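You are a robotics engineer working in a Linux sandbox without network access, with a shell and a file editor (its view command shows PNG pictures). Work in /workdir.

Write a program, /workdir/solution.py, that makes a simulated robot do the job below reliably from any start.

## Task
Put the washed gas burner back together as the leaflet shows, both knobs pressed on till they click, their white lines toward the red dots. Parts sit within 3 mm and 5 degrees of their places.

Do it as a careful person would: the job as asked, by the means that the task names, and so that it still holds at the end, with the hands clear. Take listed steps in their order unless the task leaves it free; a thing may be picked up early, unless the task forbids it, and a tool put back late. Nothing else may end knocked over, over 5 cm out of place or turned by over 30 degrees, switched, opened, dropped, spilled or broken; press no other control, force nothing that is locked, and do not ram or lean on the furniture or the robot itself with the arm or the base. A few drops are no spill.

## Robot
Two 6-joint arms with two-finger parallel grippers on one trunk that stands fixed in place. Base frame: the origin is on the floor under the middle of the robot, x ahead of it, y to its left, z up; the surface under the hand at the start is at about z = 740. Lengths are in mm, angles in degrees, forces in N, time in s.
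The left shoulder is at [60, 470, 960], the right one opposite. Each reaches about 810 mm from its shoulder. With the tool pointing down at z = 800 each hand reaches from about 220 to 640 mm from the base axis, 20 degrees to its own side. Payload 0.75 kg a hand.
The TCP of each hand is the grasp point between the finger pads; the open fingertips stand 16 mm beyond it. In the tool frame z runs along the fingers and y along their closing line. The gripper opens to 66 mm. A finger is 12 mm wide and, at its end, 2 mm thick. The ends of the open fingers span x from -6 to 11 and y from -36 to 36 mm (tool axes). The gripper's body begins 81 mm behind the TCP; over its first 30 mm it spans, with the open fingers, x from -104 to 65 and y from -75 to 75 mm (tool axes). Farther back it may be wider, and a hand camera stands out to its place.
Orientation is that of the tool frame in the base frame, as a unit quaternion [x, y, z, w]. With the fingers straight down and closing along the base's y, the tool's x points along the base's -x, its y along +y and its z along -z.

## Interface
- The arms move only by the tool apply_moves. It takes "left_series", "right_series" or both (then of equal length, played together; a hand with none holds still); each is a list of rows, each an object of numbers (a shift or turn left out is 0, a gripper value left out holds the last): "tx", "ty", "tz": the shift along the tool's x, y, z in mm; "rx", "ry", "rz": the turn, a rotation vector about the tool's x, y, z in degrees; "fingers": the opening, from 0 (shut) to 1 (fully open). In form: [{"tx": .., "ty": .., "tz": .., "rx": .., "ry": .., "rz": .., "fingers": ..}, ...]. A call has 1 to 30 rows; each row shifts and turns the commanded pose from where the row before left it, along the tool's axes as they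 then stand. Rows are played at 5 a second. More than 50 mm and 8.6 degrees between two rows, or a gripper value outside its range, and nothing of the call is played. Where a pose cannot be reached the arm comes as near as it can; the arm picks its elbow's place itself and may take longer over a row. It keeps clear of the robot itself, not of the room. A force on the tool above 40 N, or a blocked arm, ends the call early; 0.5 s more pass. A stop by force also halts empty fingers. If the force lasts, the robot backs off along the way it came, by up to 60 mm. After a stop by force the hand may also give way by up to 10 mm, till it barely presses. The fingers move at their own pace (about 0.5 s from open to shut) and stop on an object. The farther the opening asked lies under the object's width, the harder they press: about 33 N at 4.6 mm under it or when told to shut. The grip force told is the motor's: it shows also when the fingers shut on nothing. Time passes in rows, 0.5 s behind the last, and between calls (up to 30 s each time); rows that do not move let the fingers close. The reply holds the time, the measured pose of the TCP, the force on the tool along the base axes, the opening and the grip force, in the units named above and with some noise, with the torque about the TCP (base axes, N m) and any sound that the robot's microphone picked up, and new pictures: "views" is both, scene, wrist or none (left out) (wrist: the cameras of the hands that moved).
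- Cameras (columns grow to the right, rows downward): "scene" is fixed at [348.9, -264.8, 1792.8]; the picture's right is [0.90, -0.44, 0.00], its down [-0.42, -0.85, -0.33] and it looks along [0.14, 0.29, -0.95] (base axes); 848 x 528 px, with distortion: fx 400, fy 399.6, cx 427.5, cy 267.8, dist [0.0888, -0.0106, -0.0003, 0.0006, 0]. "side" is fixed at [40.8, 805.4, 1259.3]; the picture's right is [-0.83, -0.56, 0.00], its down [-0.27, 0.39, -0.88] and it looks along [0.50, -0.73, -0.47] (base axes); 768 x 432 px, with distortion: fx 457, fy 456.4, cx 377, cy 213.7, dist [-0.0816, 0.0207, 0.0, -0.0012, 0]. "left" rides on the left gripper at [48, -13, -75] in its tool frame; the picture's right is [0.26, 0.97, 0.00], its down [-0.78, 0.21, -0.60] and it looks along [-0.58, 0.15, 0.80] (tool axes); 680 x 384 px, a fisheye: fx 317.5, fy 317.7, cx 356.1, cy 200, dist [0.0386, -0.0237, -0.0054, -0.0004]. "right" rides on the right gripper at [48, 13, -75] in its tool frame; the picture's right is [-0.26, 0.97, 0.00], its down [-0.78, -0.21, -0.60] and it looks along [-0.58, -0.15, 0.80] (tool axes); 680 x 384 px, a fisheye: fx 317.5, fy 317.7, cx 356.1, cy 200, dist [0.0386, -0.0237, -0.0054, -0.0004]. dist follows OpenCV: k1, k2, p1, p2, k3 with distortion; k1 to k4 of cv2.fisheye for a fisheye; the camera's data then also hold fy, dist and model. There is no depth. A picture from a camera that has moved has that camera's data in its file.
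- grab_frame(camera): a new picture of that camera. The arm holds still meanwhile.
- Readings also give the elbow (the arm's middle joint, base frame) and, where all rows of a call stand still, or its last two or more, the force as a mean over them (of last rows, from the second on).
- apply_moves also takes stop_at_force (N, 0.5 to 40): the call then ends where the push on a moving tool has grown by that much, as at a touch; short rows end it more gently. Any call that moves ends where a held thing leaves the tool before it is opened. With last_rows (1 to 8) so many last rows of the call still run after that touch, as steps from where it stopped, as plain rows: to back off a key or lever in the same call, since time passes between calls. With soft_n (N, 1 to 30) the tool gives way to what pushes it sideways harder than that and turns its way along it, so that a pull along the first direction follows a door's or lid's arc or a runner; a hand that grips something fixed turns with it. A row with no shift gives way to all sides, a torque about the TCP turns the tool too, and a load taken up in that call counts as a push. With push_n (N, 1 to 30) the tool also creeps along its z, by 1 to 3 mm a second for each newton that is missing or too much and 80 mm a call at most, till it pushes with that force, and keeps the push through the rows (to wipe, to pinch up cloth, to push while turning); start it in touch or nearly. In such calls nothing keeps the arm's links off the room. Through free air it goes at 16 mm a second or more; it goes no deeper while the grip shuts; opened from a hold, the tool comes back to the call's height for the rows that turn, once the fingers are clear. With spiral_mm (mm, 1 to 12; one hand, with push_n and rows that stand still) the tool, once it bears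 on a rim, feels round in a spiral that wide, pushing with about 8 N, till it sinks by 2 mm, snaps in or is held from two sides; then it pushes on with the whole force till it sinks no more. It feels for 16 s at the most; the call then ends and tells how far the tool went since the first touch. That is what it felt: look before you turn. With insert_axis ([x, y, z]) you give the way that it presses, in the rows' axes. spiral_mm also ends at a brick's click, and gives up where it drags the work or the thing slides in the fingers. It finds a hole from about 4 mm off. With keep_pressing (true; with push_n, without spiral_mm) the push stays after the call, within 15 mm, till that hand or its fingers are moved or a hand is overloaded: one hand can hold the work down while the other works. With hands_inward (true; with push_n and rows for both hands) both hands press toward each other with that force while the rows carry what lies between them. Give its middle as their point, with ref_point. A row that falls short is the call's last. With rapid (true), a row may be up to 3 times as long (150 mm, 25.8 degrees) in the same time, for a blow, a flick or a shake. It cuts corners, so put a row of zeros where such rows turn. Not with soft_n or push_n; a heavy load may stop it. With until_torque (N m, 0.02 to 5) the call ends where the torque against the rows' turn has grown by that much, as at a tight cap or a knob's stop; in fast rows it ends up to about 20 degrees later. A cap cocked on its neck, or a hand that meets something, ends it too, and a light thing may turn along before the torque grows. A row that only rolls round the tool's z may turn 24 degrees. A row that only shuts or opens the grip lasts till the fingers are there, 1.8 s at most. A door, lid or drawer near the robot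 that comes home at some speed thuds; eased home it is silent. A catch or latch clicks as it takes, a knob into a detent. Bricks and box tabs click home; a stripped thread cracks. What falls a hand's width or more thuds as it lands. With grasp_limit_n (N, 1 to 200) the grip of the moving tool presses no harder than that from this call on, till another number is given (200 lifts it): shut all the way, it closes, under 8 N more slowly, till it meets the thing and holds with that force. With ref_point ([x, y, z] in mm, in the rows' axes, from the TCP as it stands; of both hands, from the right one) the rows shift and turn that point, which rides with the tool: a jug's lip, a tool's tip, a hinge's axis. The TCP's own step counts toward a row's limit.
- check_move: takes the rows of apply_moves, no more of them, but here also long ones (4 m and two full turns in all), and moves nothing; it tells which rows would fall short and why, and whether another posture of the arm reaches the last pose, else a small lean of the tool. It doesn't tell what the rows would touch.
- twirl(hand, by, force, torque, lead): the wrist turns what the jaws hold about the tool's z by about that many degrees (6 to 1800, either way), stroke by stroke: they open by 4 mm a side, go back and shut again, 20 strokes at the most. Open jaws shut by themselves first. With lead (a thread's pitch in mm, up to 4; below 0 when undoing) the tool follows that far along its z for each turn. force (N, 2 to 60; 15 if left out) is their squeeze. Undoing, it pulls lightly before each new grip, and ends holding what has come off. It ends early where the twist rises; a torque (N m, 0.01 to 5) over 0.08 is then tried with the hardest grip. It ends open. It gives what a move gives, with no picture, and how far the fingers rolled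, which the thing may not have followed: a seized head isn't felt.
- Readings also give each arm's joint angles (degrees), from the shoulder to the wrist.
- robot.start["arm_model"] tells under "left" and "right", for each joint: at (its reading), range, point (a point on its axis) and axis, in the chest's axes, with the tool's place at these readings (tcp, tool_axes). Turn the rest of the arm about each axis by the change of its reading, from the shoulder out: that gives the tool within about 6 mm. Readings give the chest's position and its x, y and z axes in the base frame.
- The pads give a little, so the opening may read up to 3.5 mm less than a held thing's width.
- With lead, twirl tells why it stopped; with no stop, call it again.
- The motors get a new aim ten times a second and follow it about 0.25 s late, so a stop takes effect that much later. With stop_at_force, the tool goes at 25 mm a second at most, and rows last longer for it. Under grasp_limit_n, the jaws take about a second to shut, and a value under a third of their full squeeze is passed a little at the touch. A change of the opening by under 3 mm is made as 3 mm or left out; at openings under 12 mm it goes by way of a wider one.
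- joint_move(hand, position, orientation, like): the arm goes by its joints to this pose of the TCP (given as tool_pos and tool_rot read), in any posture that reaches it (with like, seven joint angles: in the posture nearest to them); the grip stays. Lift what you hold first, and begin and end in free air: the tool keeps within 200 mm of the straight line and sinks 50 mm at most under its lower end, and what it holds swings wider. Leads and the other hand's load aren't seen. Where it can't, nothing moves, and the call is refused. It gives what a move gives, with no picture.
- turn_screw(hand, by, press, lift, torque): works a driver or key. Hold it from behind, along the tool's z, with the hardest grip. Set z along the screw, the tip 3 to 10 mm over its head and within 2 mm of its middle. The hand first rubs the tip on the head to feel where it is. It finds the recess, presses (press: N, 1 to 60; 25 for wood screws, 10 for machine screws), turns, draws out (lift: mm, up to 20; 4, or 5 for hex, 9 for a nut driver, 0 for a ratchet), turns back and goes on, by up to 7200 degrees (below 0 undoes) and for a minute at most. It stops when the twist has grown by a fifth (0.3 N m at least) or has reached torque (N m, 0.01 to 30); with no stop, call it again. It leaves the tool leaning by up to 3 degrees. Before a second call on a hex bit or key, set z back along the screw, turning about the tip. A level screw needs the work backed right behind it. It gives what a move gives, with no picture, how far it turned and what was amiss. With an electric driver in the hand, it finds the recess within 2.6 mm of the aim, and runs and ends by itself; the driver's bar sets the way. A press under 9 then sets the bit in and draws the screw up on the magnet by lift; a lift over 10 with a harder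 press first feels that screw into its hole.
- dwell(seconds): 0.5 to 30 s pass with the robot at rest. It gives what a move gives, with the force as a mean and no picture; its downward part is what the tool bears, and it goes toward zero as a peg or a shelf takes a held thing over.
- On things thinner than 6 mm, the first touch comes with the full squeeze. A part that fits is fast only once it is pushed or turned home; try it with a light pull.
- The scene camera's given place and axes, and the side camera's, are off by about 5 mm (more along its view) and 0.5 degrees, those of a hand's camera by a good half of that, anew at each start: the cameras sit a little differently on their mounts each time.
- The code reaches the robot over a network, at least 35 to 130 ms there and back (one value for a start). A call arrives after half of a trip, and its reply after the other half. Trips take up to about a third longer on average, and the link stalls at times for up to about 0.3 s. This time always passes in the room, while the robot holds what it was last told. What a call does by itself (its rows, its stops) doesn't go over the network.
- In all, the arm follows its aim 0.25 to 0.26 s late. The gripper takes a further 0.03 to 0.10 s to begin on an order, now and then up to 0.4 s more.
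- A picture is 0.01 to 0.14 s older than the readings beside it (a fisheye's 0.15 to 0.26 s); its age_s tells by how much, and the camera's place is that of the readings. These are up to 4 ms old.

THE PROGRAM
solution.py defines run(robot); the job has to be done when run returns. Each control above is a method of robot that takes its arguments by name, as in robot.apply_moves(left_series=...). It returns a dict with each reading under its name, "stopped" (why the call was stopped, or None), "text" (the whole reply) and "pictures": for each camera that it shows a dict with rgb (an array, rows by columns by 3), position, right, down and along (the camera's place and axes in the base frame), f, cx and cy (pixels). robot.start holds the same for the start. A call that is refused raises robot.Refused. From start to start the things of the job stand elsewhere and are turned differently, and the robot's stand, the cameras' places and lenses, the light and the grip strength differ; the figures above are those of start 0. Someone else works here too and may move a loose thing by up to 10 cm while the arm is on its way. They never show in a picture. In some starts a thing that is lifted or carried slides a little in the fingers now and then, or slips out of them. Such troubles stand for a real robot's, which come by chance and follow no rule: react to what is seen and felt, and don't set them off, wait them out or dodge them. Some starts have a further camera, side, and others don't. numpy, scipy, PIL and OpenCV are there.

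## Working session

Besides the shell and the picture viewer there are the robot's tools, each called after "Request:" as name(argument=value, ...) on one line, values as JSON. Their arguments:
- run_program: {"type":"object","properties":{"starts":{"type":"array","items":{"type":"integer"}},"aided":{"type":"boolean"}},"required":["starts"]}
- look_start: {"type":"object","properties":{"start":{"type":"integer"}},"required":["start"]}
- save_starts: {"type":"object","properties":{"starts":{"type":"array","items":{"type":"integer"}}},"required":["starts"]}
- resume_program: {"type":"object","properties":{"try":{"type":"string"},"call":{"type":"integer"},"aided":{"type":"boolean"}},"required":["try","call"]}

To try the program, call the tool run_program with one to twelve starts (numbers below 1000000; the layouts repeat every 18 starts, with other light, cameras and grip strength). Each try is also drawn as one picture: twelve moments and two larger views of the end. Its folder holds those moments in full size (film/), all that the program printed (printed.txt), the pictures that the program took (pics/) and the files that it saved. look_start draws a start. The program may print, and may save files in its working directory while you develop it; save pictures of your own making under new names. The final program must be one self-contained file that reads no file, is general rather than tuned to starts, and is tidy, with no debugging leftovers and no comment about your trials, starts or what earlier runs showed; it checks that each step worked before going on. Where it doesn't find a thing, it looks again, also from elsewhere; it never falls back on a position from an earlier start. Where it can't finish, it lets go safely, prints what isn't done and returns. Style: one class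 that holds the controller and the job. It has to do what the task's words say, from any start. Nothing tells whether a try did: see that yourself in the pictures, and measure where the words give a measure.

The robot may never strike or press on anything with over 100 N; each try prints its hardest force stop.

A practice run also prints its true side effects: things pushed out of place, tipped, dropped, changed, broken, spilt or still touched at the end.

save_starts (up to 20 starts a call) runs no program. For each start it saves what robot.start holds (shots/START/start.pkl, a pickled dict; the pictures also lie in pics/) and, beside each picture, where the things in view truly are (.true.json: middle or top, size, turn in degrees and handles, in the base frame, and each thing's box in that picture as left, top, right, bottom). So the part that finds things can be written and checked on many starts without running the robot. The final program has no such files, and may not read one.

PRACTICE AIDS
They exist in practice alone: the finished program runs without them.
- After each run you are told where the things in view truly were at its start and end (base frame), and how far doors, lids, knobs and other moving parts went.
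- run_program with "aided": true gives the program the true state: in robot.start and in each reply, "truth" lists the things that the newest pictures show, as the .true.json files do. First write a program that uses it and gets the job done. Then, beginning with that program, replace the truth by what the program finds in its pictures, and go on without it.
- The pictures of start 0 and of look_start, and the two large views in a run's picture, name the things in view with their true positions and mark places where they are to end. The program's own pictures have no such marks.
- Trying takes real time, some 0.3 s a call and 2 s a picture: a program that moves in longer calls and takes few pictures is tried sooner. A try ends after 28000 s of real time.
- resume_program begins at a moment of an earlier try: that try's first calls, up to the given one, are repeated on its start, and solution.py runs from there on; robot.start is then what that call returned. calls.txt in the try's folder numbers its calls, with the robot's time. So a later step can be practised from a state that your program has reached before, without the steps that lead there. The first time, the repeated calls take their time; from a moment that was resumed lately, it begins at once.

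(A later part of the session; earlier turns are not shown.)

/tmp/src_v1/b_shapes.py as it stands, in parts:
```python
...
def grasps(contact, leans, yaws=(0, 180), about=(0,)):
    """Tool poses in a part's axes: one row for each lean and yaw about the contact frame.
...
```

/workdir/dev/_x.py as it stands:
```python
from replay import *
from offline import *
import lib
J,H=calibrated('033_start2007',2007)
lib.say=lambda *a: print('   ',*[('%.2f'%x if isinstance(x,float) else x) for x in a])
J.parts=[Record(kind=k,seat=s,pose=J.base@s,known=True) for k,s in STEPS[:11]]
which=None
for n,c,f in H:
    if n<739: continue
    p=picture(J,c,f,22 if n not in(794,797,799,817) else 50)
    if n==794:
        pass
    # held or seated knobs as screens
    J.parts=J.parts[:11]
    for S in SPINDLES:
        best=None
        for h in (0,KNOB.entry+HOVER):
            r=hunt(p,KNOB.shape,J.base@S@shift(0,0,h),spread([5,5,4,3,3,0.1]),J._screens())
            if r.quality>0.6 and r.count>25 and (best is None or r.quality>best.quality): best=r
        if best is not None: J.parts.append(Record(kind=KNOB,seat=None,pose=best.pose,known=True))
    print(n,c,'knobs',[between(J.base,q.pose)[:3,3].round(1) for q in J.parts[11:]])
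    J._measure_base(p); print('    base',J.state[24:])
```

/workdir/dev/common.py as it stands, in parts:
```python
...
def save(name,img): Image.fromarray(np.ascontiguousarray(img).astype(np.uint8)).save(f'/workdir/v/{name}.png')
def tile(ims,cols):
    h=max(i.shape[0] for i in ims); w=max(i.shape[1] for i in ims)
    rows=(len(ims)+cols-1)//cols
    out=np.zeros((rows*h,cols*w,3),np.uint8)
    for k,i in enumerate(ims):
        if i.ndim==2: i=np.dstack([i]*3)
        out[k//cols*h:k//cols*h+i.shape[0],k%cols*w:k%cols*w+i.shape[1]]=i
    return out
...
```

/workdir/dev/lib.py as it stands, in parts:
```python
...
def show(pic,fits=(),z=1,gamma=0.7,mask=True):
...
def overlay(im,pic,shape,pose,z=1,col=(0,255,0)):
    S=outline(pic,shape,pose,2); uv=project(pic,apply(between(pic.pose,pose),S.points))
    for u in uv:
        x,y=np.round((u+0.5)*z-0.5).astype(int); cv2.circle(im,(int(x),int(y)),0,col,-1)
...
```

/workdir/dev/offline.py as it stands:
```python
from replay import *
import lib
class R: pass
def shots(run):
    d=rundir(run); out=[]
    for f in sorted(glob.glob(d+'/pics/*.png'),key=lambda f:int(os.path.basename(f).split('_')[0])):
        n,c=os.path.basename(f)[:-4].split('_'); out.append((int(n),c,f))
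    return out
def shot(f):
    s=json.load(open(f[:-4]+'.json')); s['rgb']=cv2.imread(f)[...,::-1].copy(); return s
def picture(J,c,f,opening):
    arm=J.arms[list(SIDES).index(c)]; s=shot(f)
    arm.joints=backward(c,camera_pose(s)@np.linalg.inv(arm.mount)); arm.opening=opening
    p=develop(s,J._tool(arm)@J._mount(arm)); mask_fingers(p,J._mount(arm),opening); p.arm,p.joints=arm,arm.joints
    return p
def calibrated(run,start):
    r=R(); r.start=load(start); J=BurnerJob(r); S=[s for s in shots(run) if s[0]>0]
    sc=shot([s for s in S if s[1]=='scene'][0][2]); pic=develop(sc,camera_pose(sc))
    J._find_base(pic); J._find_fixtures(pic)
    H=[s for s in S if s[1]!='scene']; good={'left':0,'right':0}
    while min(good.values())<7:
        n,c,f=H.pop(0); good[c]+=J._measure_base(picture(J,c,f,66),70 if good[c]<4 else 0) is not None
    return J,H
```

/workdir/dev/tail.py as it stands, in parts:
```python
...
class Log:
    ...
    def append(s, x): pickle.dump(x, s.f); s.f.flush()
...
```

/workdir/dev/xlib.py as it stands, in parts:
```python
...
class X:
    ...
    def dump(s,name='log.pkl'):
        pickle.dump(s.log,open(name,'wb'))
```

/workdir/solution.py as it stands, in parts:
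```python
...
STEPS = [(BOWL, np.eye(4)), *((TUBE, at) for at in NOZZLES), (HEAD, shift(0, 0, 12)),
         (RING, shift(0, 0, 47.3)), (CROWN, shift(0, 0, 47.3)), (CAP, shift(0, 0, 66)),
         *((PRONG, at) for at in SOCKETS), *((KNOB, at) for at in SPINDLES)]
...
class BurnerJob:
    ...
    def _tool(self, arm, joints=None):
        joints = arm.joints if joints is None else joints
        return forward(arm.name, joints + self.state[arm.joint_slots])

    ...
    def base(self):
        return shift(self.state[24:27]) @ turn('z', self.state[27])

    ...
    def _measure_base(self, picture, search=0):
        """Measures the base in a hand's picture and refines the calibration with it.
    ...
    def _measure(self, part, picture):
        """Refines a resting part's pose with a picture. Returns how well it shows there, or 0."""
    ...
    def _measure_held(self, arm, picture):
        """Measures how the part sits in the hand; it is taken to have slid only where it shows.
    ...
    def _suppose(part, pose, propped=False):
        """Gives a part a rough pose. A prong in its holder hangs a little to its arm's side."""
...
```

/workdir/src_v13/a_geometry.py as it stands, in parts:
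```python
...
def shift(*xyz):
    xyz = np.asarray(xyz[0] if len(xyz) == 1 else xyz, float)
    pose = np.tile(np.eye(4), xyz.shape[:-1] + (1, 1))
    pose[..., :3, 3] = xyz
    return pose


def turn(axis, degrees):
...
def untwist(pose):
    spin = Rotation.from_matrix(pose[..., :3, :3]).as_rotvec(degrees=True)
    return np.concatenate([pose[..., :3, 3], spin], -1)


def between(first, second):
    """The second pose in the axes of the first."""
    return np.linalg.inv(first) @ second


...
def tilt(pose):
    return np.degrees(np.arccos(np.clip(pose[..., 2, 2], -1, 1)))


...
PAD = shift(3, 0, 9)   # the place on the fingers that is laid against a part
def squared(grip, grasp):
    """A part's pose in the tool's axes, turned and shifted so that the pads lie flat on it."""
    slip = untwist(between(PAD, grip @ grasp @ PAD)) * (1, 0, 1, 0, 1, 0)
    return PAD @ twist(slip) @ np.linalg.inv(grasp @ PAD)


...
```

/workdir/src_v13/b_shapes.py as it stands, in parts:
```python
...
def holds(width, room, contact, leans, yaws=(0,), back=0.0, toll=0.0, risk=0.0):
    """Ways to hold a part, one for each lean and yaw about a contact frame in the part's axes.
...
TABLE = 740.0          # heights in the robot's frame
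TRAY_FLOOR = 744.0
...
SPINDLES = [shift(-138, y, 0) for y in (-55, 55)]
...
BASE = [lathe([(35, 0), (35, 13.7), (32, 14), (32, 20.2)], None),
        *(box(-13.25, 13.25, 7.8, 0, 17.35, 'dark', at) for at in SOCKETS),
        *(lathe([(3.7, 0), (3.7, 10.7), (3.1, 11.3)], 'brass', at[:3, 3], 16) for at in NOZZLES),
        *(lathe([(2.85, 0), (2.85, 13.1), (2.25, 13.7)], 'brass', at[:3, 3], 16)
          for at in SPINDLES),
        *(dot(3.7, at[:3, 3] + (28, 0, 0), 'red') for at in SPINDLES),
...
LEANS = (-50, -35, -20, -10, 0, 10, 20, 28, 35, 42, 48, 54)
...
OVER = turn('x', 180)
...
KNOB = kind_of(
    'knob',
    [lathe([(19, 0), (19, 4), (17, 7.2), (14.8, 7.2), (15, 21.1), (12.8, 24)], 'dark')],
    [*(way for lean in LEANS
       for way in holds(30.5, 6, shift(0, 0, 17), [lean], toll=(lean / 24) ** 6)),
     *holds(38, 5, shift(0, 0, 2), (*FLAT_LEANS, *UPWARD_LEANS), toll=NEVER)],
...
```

View /workdir/v/g.png

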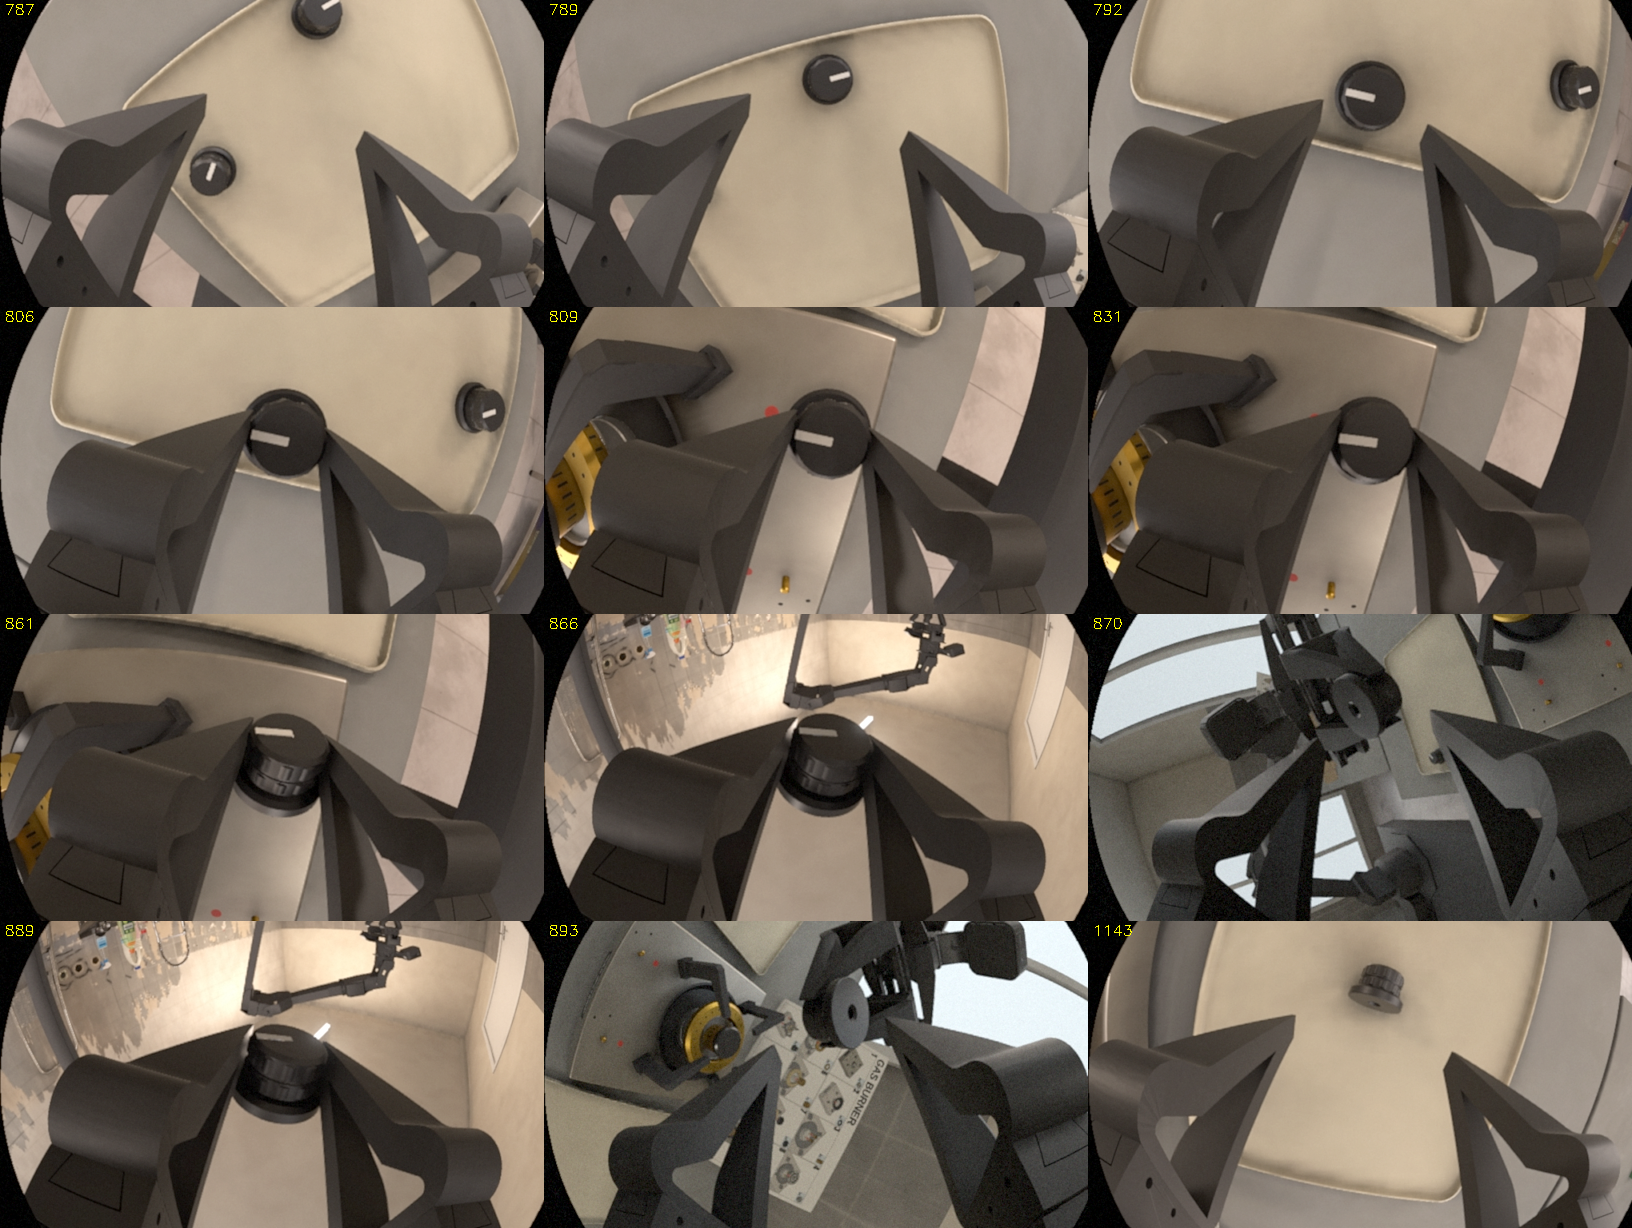

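View /workdir/v/f.png

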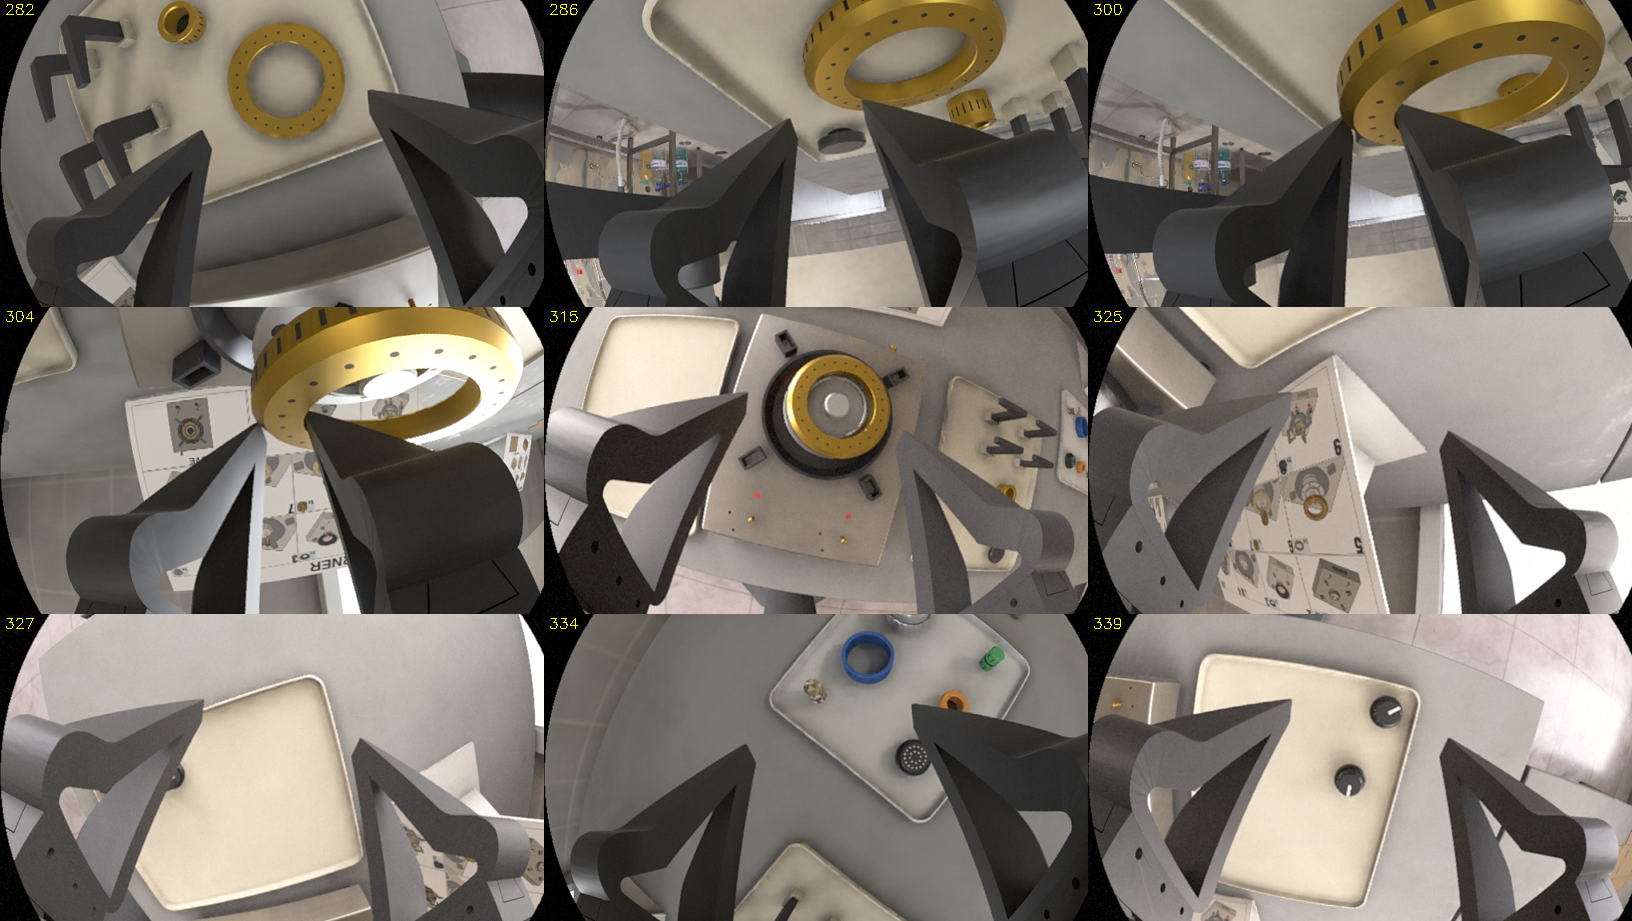

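```bash
cd /workdir; sed -n '/^def kind\|^class Kind\|^def make_kind/,/^$/p' src/b_shapes.py | head -5; sed -n 156,251p src/b_shapes.py; sed -n '/^def hold/,/^def [a-z_]*(/p' src/b_shapes.py | head -40; grep -n "SPINDLES =\|NOZZLES =\|SOCKETS =\|^PAD" src/*.py
```

```text
def kind_of(name, shape, ways, entry, guided, falls, release=-2, spins=range(0, 360, 15),
            marks=None, turns=(0,), hug=0):
    """A kind of part.

ROBOT_STAND = [box(175, 190, 590, 780, 848, None)]

LEANS = (-50, -35, -20, -10, 0, 10, 20, 28, 35, 42, 48, 54)
FEW_LEANS = (-35, -20, 0, 15, 30, 45)
FLAT_LEANS = (-110, -90, -75, -62, 62, 75, 90, 110)
EDGE_LEANS = (-56, -50, -44, -38, 44, 50, 56)
UPWARD_LEANS = (-150, -120, 120, 150, 180)
OVER = turn('x', 180)
NEVER = np.inf         # the toll of a hold that only serves to turn a part over or to pass it on

BOWL = kind_of(
    'drip bowl',
    [lathe([(35.5, 0), (62.7, 0), (75, 15.6), (75, 17), (73, 17), (61.7, 2.4), (35.5, 2.4)], 'dark',
           sides=48, hollow=True)],
    holds(2, 4.5, shift(0, 70.2, 11.5) @ turn('x', -28), (-15, 0, 15), (0, 180)),
    entry=20.2, guided=7, falls=[])

TUBE = kind_of(
    'mixer tube',
    [lathe([(7.2, 0), (7.9, 0.7), (7.9, 21.3), (7.2, 22), (5.5, 22), (4.2, 20.5)], 'brass',
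           sides=24), dot(4.2, (0, 0, 20.5), 'dark')],
    [*holds(15.8, 6, shift(0, 0, 15.5), LEANS),
     *holds(15.8, 4, shift(0, 0, 15.5), LEANS, back=3.5, toll=3),
     *holds(15.8, 4, shift(0, 0, 11), (-90, 70, 110), back=3, toll=NEVER),
     *holds(22, 4, shift(0, 0, 11) @ turn('x', 90), (-20, 0, 20), back=3, toll=NEVER, risk=4)],
    entry=11.3, guided=6, falls=[turn('x', 90)])
OTHER_END = shift(0, 0, 22) @ OVER   # both ends of a tube are alike

HEAD_DOTS = [dot(3.7, turn('z', angle)[:3, 0] * 41.3 + (0, 0, 35.3), 'dark')
             for angle in range(0, 360, 60)]
HEAD = kind_of(
    'burner head',
    [lathe([(32.8, 0), (32.8, 34.7), (50, 34.7), (50, 35.3), (33, 35.3), (33, 40), (32, 41),
            (30, 41), (29, 40), (29, 35.3), (12.1, 35.3), (12.1, 52.1), (11.2, 53)], 'steel',
           sides=40), *HEAD_DOTS],
    holds(24.2, 6, shift(0, 0, 49), LEANS),
    entry=30, guided=4.5, falls=[turn('x', 63.6)], marks=HEAD_DOTS, turns=range(0, 60, 6))

RING = kind_of(
    'flame ring',
    [lathe([(33.3, 0), (51, 0), (51, 7.7), (46.9, 12.5), (33.3, 12.5)], 'brass', sides=48,
           hollow=True)],
    [*holds(17.7, 5, shift(0, 42.15, 13.2), LEANS, (0, 180)),
     *holds(17.7, 5, shift(0, 42.15, 1) @ OVER, FEW_LEANS, toll=NEVER)],
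    entry=6, guided=4.4, falls=[OVER], release=1.5)

CROWN = kind_of(
    'burner crown',
    [lathe([(19, 0), (19, 25.2), (18.2, 26)], 'brass')],
    [*holds(38, 5, shift(0, 0, 20), LEANS),
     *holds(38, 5, shift(0, 0, 9), (*FLAT_LEANS, *UPWARD_LEANS), toll=NEVER)],
    entry=17.7, guided=9, falls=[turn('x', 90)])

CAP = kind_of(
    'burner cap',
    [lathe([(11.2, 0), (11.2, 7.9), (20.5, 7.9), (22, 9.4), (22, 14.3), (20.3, 16)], 'dark')],
    [*holds(44, 6, shift(0, 0, 13), LEANS),
     *holds(22.4, 6, shift(0, 0, -2) @ OVER, FEW_LEANS, toll=NEVER)],
    entry=8, guided=3.8, falls=[turn('x', 40), OVER])

PRONG_TOP = [(-10, 73.4, 10, 73.4), (-10, 73.41, 10, 87.8), (-10, 73.42, 4.6, 93),
             (-10.01, 73.43, -10, 92.2), (-56, 80.7, -56, 89.6)]
PRONG_ARM = shift(-10, 0, 82.8) @ turn('y', 2.9)
PRONG_FACES = turn('x', [90, -90]) @ shift(0, 0, 5.3)   # to take it when it lies flat
PRONG = kind_of(
    'pan prong',
    [slab([(-10, 0, 10, 0), *PRONG_TOP], 4.35, 'dark')],
    [*holds(8.7, 8, shift(0, 0, 42), LEANS + FLAT_LEANS, (180,)),
     *holds(8.7, 8, shift(0, 0, 42), LEANS + FLAT_LEANS, toll=3),
     *holds(8.7, 8, shift(0, 0, 62), LEANS + FLAT_LEANS, (180,), toll=3),
     *holds(8.7, 8, shift(-1, 0, 81), LEANS + FLAT_LEANS, (0, 180), toll=18, risk=3),
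     *holds(8.7, 8, shift(-38, 0, 85), LEANS + FLAT_LEANS, (0, 180), toll=NEVER, risk=3),
     *holds(8.7, 8, shift(0, 0, 10), UPWARD_LEANS, (0, 180), toll=NEVER),
     *holds(20, 7, shift(0, 0, 40), EDGE_LEANS + FLAT_LEANS, (90, 270), toll=1),
     *holds(20, 7, shift(0, 0, 33), (38, *EDGE_LEANS, *FLAT_LEANS), (90, 270), toll=2),
     *holds(20, 7, shift(0, 0, 58), FLAT_LEANS, (90, 270), toll=4),
     *(way for z, face in product((8, 20, 33, 46, 59), PRONG_FACES)
       for way in holds(20, 4.5, shift(0, 0, z) @ face, FEW_LEANS, (90, 270), toll=9,
                        risk=10 - z / 20)),
     *(way for x, face in product((12, 24, 36), PRONG_FACES)
       for way in holds(18.8 - 0.215 * x, 4.5, PRONG_ARM @ shift(-x, 0, 0) @ face, FEW_LEANS,
                        (0, 180), toll=NEVER, risk=11 + x / 10))],
    entry=17.4, guided=12, spins=[0], turns=range(-102, -77, 6), hug=3,
    falls=[*turn('x', [90, -90, 0, 45, -45]) @ turn('y', -60.3), *turn('y', [90, 183.2])],
    marks=[slab([(-10, 19, 10, 19), *PRONG_TOP], 4.35, 'dark')])

KNOB_LINE = [box(0.2, 12.8, 1.6, 24, 24.15, 'white')]
KNOB = kind_of(
    'knob',
    [lathe([(19, 0), (19, 4), (17, 7.2), (14.8, 7.2), (15, 21.1), (12.8, 24)], 'dark')],
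    [*(way for lean in LEANS
       for way in holds(30.5, 6, shift(0, 0, 17), [lean], toll=(lean / 24) ** 6)),
     *holds(38, 5, shift(0, 0, 2), (*FLAT_LEANS, *UPWARD_LEANS), toll=NEVER)],
    entry=13.7, guided=9, falls=[turn('x', 103), OVER], release=-12)

KEYED = (PRONG, KNOB)   # these have to sit at one heading
def holds(width, room, contact, leans, yaws=(0,), back=0.0, toll=0.0, risk=0.0):
    """Ways to hold a part, one for each lean and yaw about a contact frame in the part's axes.

    The room is left beside the part as the fingers come, and a shallow hold stays back from the
    contact. The risk counts against taking the part so, and the toll against fitting it so.
    """
    return [Record(width=width, opening=width + 2 * room, toll=toll, risk=risk,
                   tool=contact @ pointing(yaw, lean) @ shift(0, 0, -back) @ np.linalg.inv(PAD))
            for yaw in yaws for lean in leans]


def kind_of(name, shape, ways, entry, guided, falls, release=-2, spins=range(0, 360, 15),
src/a_geometry.py:121:PAD = shift(3, 0, 9)   # the place on the fingers that is laid against a part
src/b_shapes.py:138:SOCKETS = [turn('z', angle) @ shift(98, 0, 0) for angle in (315, 225, 45, 135)]
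src/b_shapes.py:139:NOZZLES = [shift(0, y, 20.2) for y in (-15, 15)]
src/b_shapes.py:140:SPINDLES = [shift(-138, y, 0) for y in (-55, 55)]
```

Request:
save_starts(starts=[2015,2016])

```text
shots/2015: start.pkl, pics/000_scene.true.json, pics/000_right.true.json, pics/000_left.true.json, pics/000_side.true.json
shots/2016: start.pkl, pics/000_scene.true.json, pics/000_right.true.json, pics/000_left.true.json, pics/000_side.true.json
```

```bash
cd /workdir; sed -n '/^def kind_of/,/^$/p' src/b_shapes.py | head -8;  sed -n 160,178p solution.py >/dev/null; awk '/^def kind_of/{f=1} f{print} /^ROBOT_STAND|^PLATE/{if(f)exit}' src/b_shapes.py | head -26; grep -n "def pointing" -A6 src/a_geometry.py; dev/x <<'E' 2>&1 | cut -c1-220
from offline import *
import lib
J,H=calibrated('036_start2015',2015)
pickle.dump((J.state,J.cov),open('/tmp/j2015.pkl','wb'))
lib.say=lambda *a: print('   ',*[('%.2f'%x if isinstance(x,float) else x) for x in a])
J.parts=[Record(kind=k,seat=s,pose=J.base@s,known=True) for k,s in STEPS[:11]]
arm=J.arms[0]; part=None
for n,c,f in H:
    if n not in (792,806,809,831,861,866,889,914,1137): continue
    p=picture(J,c,f,42.5 if n==792 else 28.5)
    print(n,'joints',arm.joints,'lean',tilt(J._tool(arm)@OVER))
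    if n==792:
        part=Record(kind=KNOB,seat=None,known=True,line_seen=False); J._suppose(part,shift(410,347,TRAY_FLOOR)@turn('z',-3)); J.leaflet=shift(700,0,TABLE); J._measure(part,p); J.parts.append(part); rest=part.pose; continue
    if n==806:
        tool=J._tool(arm); G=KNOB.grasps.reshape(-1,4,4); g=np.argmax((rest@G)[:,:3,:3].reshape(-1,9)@tool[:3,:3].ravel())
        part.grasp=g; part.hold=KNOB.holds[g//len(KNOB.spins)]; part.grip=squared(between(shift(0,0,-35)@tool,rest),G[g]); arm.held=part; print('grasp',g,'lean',LEANS[g//24])
    part.pose=J._tool(arm)@part.grip
    B=J._measure_base(p) if n in(809,831,861) else None
    J._measure_held(arm,p)
    if n in(809,831,861): print('    knob in seat',[untwist(between((J.base if B is None else B)@S,part.pose)) for S in SPINDLES][1], 'pad in knob',between(part.pose,J._tool(arm)@PAD)[:3,3],part.line_seen)
E
```

```text
def kind_of(name, shape, ways, entry, guided, falls, release=-2, spins=range(0, 360, 15),
            marks=None, turns=(0,), hug=0):
    """A kind of part.

def kind_of(name, shape, ways, entry, guided, falls, release=-2, spins=range(0, 360, 15),
            marks=None, turns=(0,), hug=0):
    """A kind of part.

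    Its grasps are tool poses in its axes: a row for each way to hold it, a column for each spin
    about its axis. At the entry's height above its seat it can first touch, below the guided
    height it is surely in, and the hand takes it down to the release height at most. The falls
    are the turns by which it can lie tipped over. Upright it is known by its marks, and it may
    stand at each of the turns. To stand straight it is kept toward the burner's middle by the hug.
    """
    points, spins = cloud(shape, 4), turn('z', np.array(spins))
    low, high = points.min(0), points.max(0)
    for way in ways:
        x, y, z = (apply(np.linalg.inv(way.tool), points) - PAD[:3, 3]).T
        way.approach = max(32, 20 - z[(np.abs(x) < 20) & (np.abs(y) < way.opening / 2 + 9)].min())
    fallen = []
    for fall in falls:
        tipped = fall @ shift(-(low + high) / 2)
        angles = np.arange(0, 1 if fall is OVER else 360, 15)
        fallen.append(shift(0, 0, -apply(tipped, points)[:, 2].min()) @ turn('z', angles) @ tipped)
    return Record(name=name, shape=shape, points=cloud(shape), skin=cKDTree(points), low=low,
                  high=high, middle=(low + high) / 2, holds=ways, spins=spins,
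                  grasps=np.array([spins @ way.tool for way in ways]), entry=entry, guided=guided,
                  release=release, marks=marks or shape, upright=turn('z', np.array(turns)),
                  fallen=fallen, hug=hug)

98:def pointing(yaw, lean):
99-    """A tool that points down, its camera at the rear, leaning forward along that yaw."""
100-    return turn('z', yaw) @ turn('y', 180 - np.asarray(lean, float))
101-
102-
103-# ------------------------------------------------------------------------------------------- arms
104-
792 joints [ -2.11  27.26 108.62 -25.92  47.06 -71.83] lean 20.06057210062274
Traceback (most recent call last):
  File "/workdir/dev/_x.py", line 14, in <module>
    part=Record(kind=KNOB,seat=None,known=True,line_seen=False); J._suppose(part,shift(410,347,TRAY_FLOOR)@turn('z',-3)); J.leaflet=shift(700,0,TABLE); J._measure(part,p); J.parts.append(part); rest=part.pose; continue
                                                                                                                                                        ~~~~~~~~~~^^^^^^^^
  File "<string>", line 1274, in _measure
  File "<string>", line 1121, in _screens
  File "<string>", line 1075, in holders
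AttributeError: 'types.SimpleNamespace' object has no attribute 'home'
```

```bash
cd /workdir; sed -i 's/J.parts=\[Record(kind=k,seat=s,pose=J.base@s,known=True)/J.parts=[Record(kind=k,seat=s,pose=J.base@s,known=True,home=shift(500,-300,744))/' dev/_x.py; cd dev; python _x.py 2>&1 | cut -c1-220; sed -n 772,830p ../runs/036_start2015/calls.txt | awk '{printf "%s:%s:%s ",$1,$2,substr($4,1,4)}'
```

```text
792 joints [ -2.11  27.26 108.62 -25.92  47.06 -71.83] lean 20.06057210062274
    measure knob 0.00 89 [410. 347. 744.] -3.00 0.00 [0. 0. 0.]
806 joints [ -3.9   25.86 109.4  -26.17  45.95 -73.11] lean 19.95481780169975
grasp 54 lean -20
    held 0.12 0.15 196 [ 0.31 -0.02  0.27  0.01  0.12 -0.01] opening 28.50
809 joints [ -60.59   53.5    44.76   -7.53   62.98 -152.61] lean 20.404504750500706
    base left 0.70 122 [-0.22 -0.03 -0.13 -0.01  0.02 -0.01]
    held 0.26 0.29 198 [ 0.31  0.09 -0.45 -0.04  0.46  0.08] opening 28.50
    knob in seat [  -0.4  -141.26   27.76   -0.5    -0.35   -0.1 ] pad in knob [ 0.   32.31 17.37] False
831 joints [ -60.41   53.08   45.65   -8.56   61.35 -151.3 ] lean 21.842009692917728
    base left 0.72 115 [-0.22 -0.02 -0.09  0.01  0.03 -0.02]
    held 0.20 0.26 197 [ 0.99 -0.05  0.31  0.02  0.38 -0.04] opening 28.50
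    knob in seat [  -0.26 -144.67   30.07   -1.95   -0.43   -0.71] pad in knob [ 0.   32.31 17.37] False
861 joints [ -59.72   53.17   46.52  -12.1    56.15 -146.03] lean 26.997780716941318
    base left 0.41 79 [-0.09 -0.11 -0.01  0.    0.01 -0.01]
    held 0.09 0.10 196 [-0.3   0.09 -0.9  -0.04 -0.31  0.07] opening 28.50
    knob in seat [   3.7  -159.41   35.66   -7.1    -1.36   -3.21] pad in knob [ 0.   32.31 17.37] False
866 joints [-36.58  37.88  71.38 -91.71  85.78 126.68] lean 92.05682412498214
    held 0.11 0.20 197 [ 1.31 -0.08 -0.17  0.08  0.93 -0.05] opening 28.50
889 joints [-36.57  37.17  70.96 -91.27  85.37 126.57] lean 91.60251034187904
    held 0.11 0.25 175 [ 6.79 -0.11 -0.24  0.07  1.03 -0.08] opening 28.50
914 joints [ -38.56   31.53   88.39 -107.13   76.14 -146.68] lean 99.23410019776753
    held 0.04 0.06 196 [ 0.54 -0.01  0.6   0.    0.36 -0.01] opening 28.50
1137 joints [-23.92  52.7   67.73  -7.09  89.27 -15.3 ] lean 31.180213414885234
    held 0.00 0.00 197 [ 0.  0.  0. -0. -0. -0.] opening 28.50
772:1203.7:appl 773:1204.5:appl 774:1205.3:appl 775:1206.9:appl 776:1207.0:grab 777:1209.2:appl 778:1210.0:appl 779:1210.8:appl 780:1211.5:appl 781:1212.3:appl 782:1213.1:appl 783:1213.9:appl 784:1214.7:appl 785:1215.6:appl 786:1216.4:appl 787:1217.1:appl 788:1217.9:appl 789:1218.7:appl 790:1219.5:appl 791:1220.3:appl 792:1221.1:appl 793:1221.9:appl 794:1222.6:appl 795:1223.4:appl 796:1224.2:appl 797:1225.0:appl 798:1225.8:appl 799:1226.6:appl 800:1227.4:appl 801:1228.2:appl 802:1228.9:appl 803:1229.7:appl 804:1230.5:appl 805:1232.3:appl 806:1232.4:grab 807:1263.6:appl 808:1270.2:appl 809:1272.3:appl 810:1272.4:grab 811:1279.7:appl 812:1284.3:appl 813:1286.3:appl 814:1286.3:grab 815:1288.0:appl 816:1288.8:appl 817:1289.5:appl 818:1290.3:appl 819:1291.1:appl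 820:1291.9:appl 821:1292.7:appl 822:1293.5:appl 823:1294.2:appl 824:1295.6:appl 825:1296.6:appl 826:1297.8:appl 827:1299.4:appl 828:1301.2:appl 829:1307.8:appl 830:1312.2:appl 
```

```bash
cd /workdir/dev; python - <<'E'
s=open('_x.py').read()
s=s.replace("part.grip=squared(between(shift(0,0,-35)@tool,rest),G[g])","part.grip=np.linalg.inv(G[g])").replace("for S in SPINDLES][1]","for S in SPINDLES][0]")
s+='''    ims.append(show(p,[],2)); overlay(ims[-1],p,KNOB.shape,part.pose,2); overlay(ims[-1],p,BASE,J.base,2,(255,0,0)); ims[-1]=ims[-1][120:600,440:1000]
save('f',tile(ims,4))
'''
s=s.replace("arm=J.arms[0];","ims=[]; arm=J.arms[0];")
open('_x.py','w').write(s)
E
python _x.py 2>&1 | cut -c1-220
```

```text
792 joints [ -2.11  27.26 108.62 -25.92  47.06 -71.83] lean 20.06057210062274
    measure knob 0.00 89 [410. 347. 744.] -3.00 0.00 [0. 0. 0.]
806 joints [ -3.9   25.86 109.4  -26.17  45.95 -73.11] lean 19.95481780169975
grasp 54 lean -20
    held 0.52 0.93 133 [ 1.32  0.51  0.21 -0.24 -0.41 -0.08] opening 28.50
809 joints [ -60.59   53.5    44.76   -7.53   62.98 -152.61] lean 20.404504750500706
    base left 0.92 91 [-0.22 -0.02 -0.12 -0.01  0.02 -0.  ]
    held 0.94 0.94 134 [ 0.12  0.44  0.01 -0.26 -0.39 -0.08] opening 28.50
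    knob in seat [-0.87 -0.11 28.12  0.4  -0.08 -0.03] pad in knob [ 0.44  1.42 16.71] True
831 joints [ -60.41   53.08   45.65   -8.56   61.35 -151.3 ] lean 21.841686473794084
    base left 0.90 89 [-0.22 -0.02 -0.1   0.    0.03 -0.02]
    held 0.22 0.89 117 [-0.54  0.33 -1.87 -0.45 -9.39 -0.15] opening 28.50
    knob in seat [-0.3   0.42 31.12  8.33 -0.4   4.56] pad in knob [ 0.34 -0.01 15.37] True
861 joints [ -59.72   53.17   46.52  -12.1    56.15 -146.03] lean 26.997276546094852
    base left 0.47 62 [-0.1  -0.12 -0.02  0.    0.01 -0.01]
    held 0.20 0.70 112 [  0.9    0.73 -11.42  -0.03  -1.26  -0.06] opening 28.50
    knob in seat [ 4.89 -9.65 44.17  4.38 -1.81  2.14] pad in knob [ 0.27 -5.22  5.15] False
866 joints [-36.58  37.88  71.38 -91.71  85.78 126.68] lean 92.05687670034693
    held 0.60 0.73 110 [ 0.09  0.67 -0.11  0.15 -0.23 -0.11] opening 28.50
889 joints [-36.57  37.17  70.96 -91.27  85.37 126.57] lean 91.602557295279
    held 0.22 0.57 106 [-1.15 -0.04 -2.07  0.03  0.09  0.03] opening 28.50
914 joints [ -38.56   31.53   88.39 -107.13   76.14 -146.68] lean 99.23410644296568
    held 0.58 0.62 105 [ 0.09  0.11  0.15  0.01 -0.23 -0.01] opening 28.50
1137 joints [-23.92  52.7   67.73  -7.09  89.27 -15.3 ] lean 31.180766317122302
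    held 0.30 0.54 105 [-1.32  0.03  2.12  0.02 -0.27 -0.  ] opening 28.50
```

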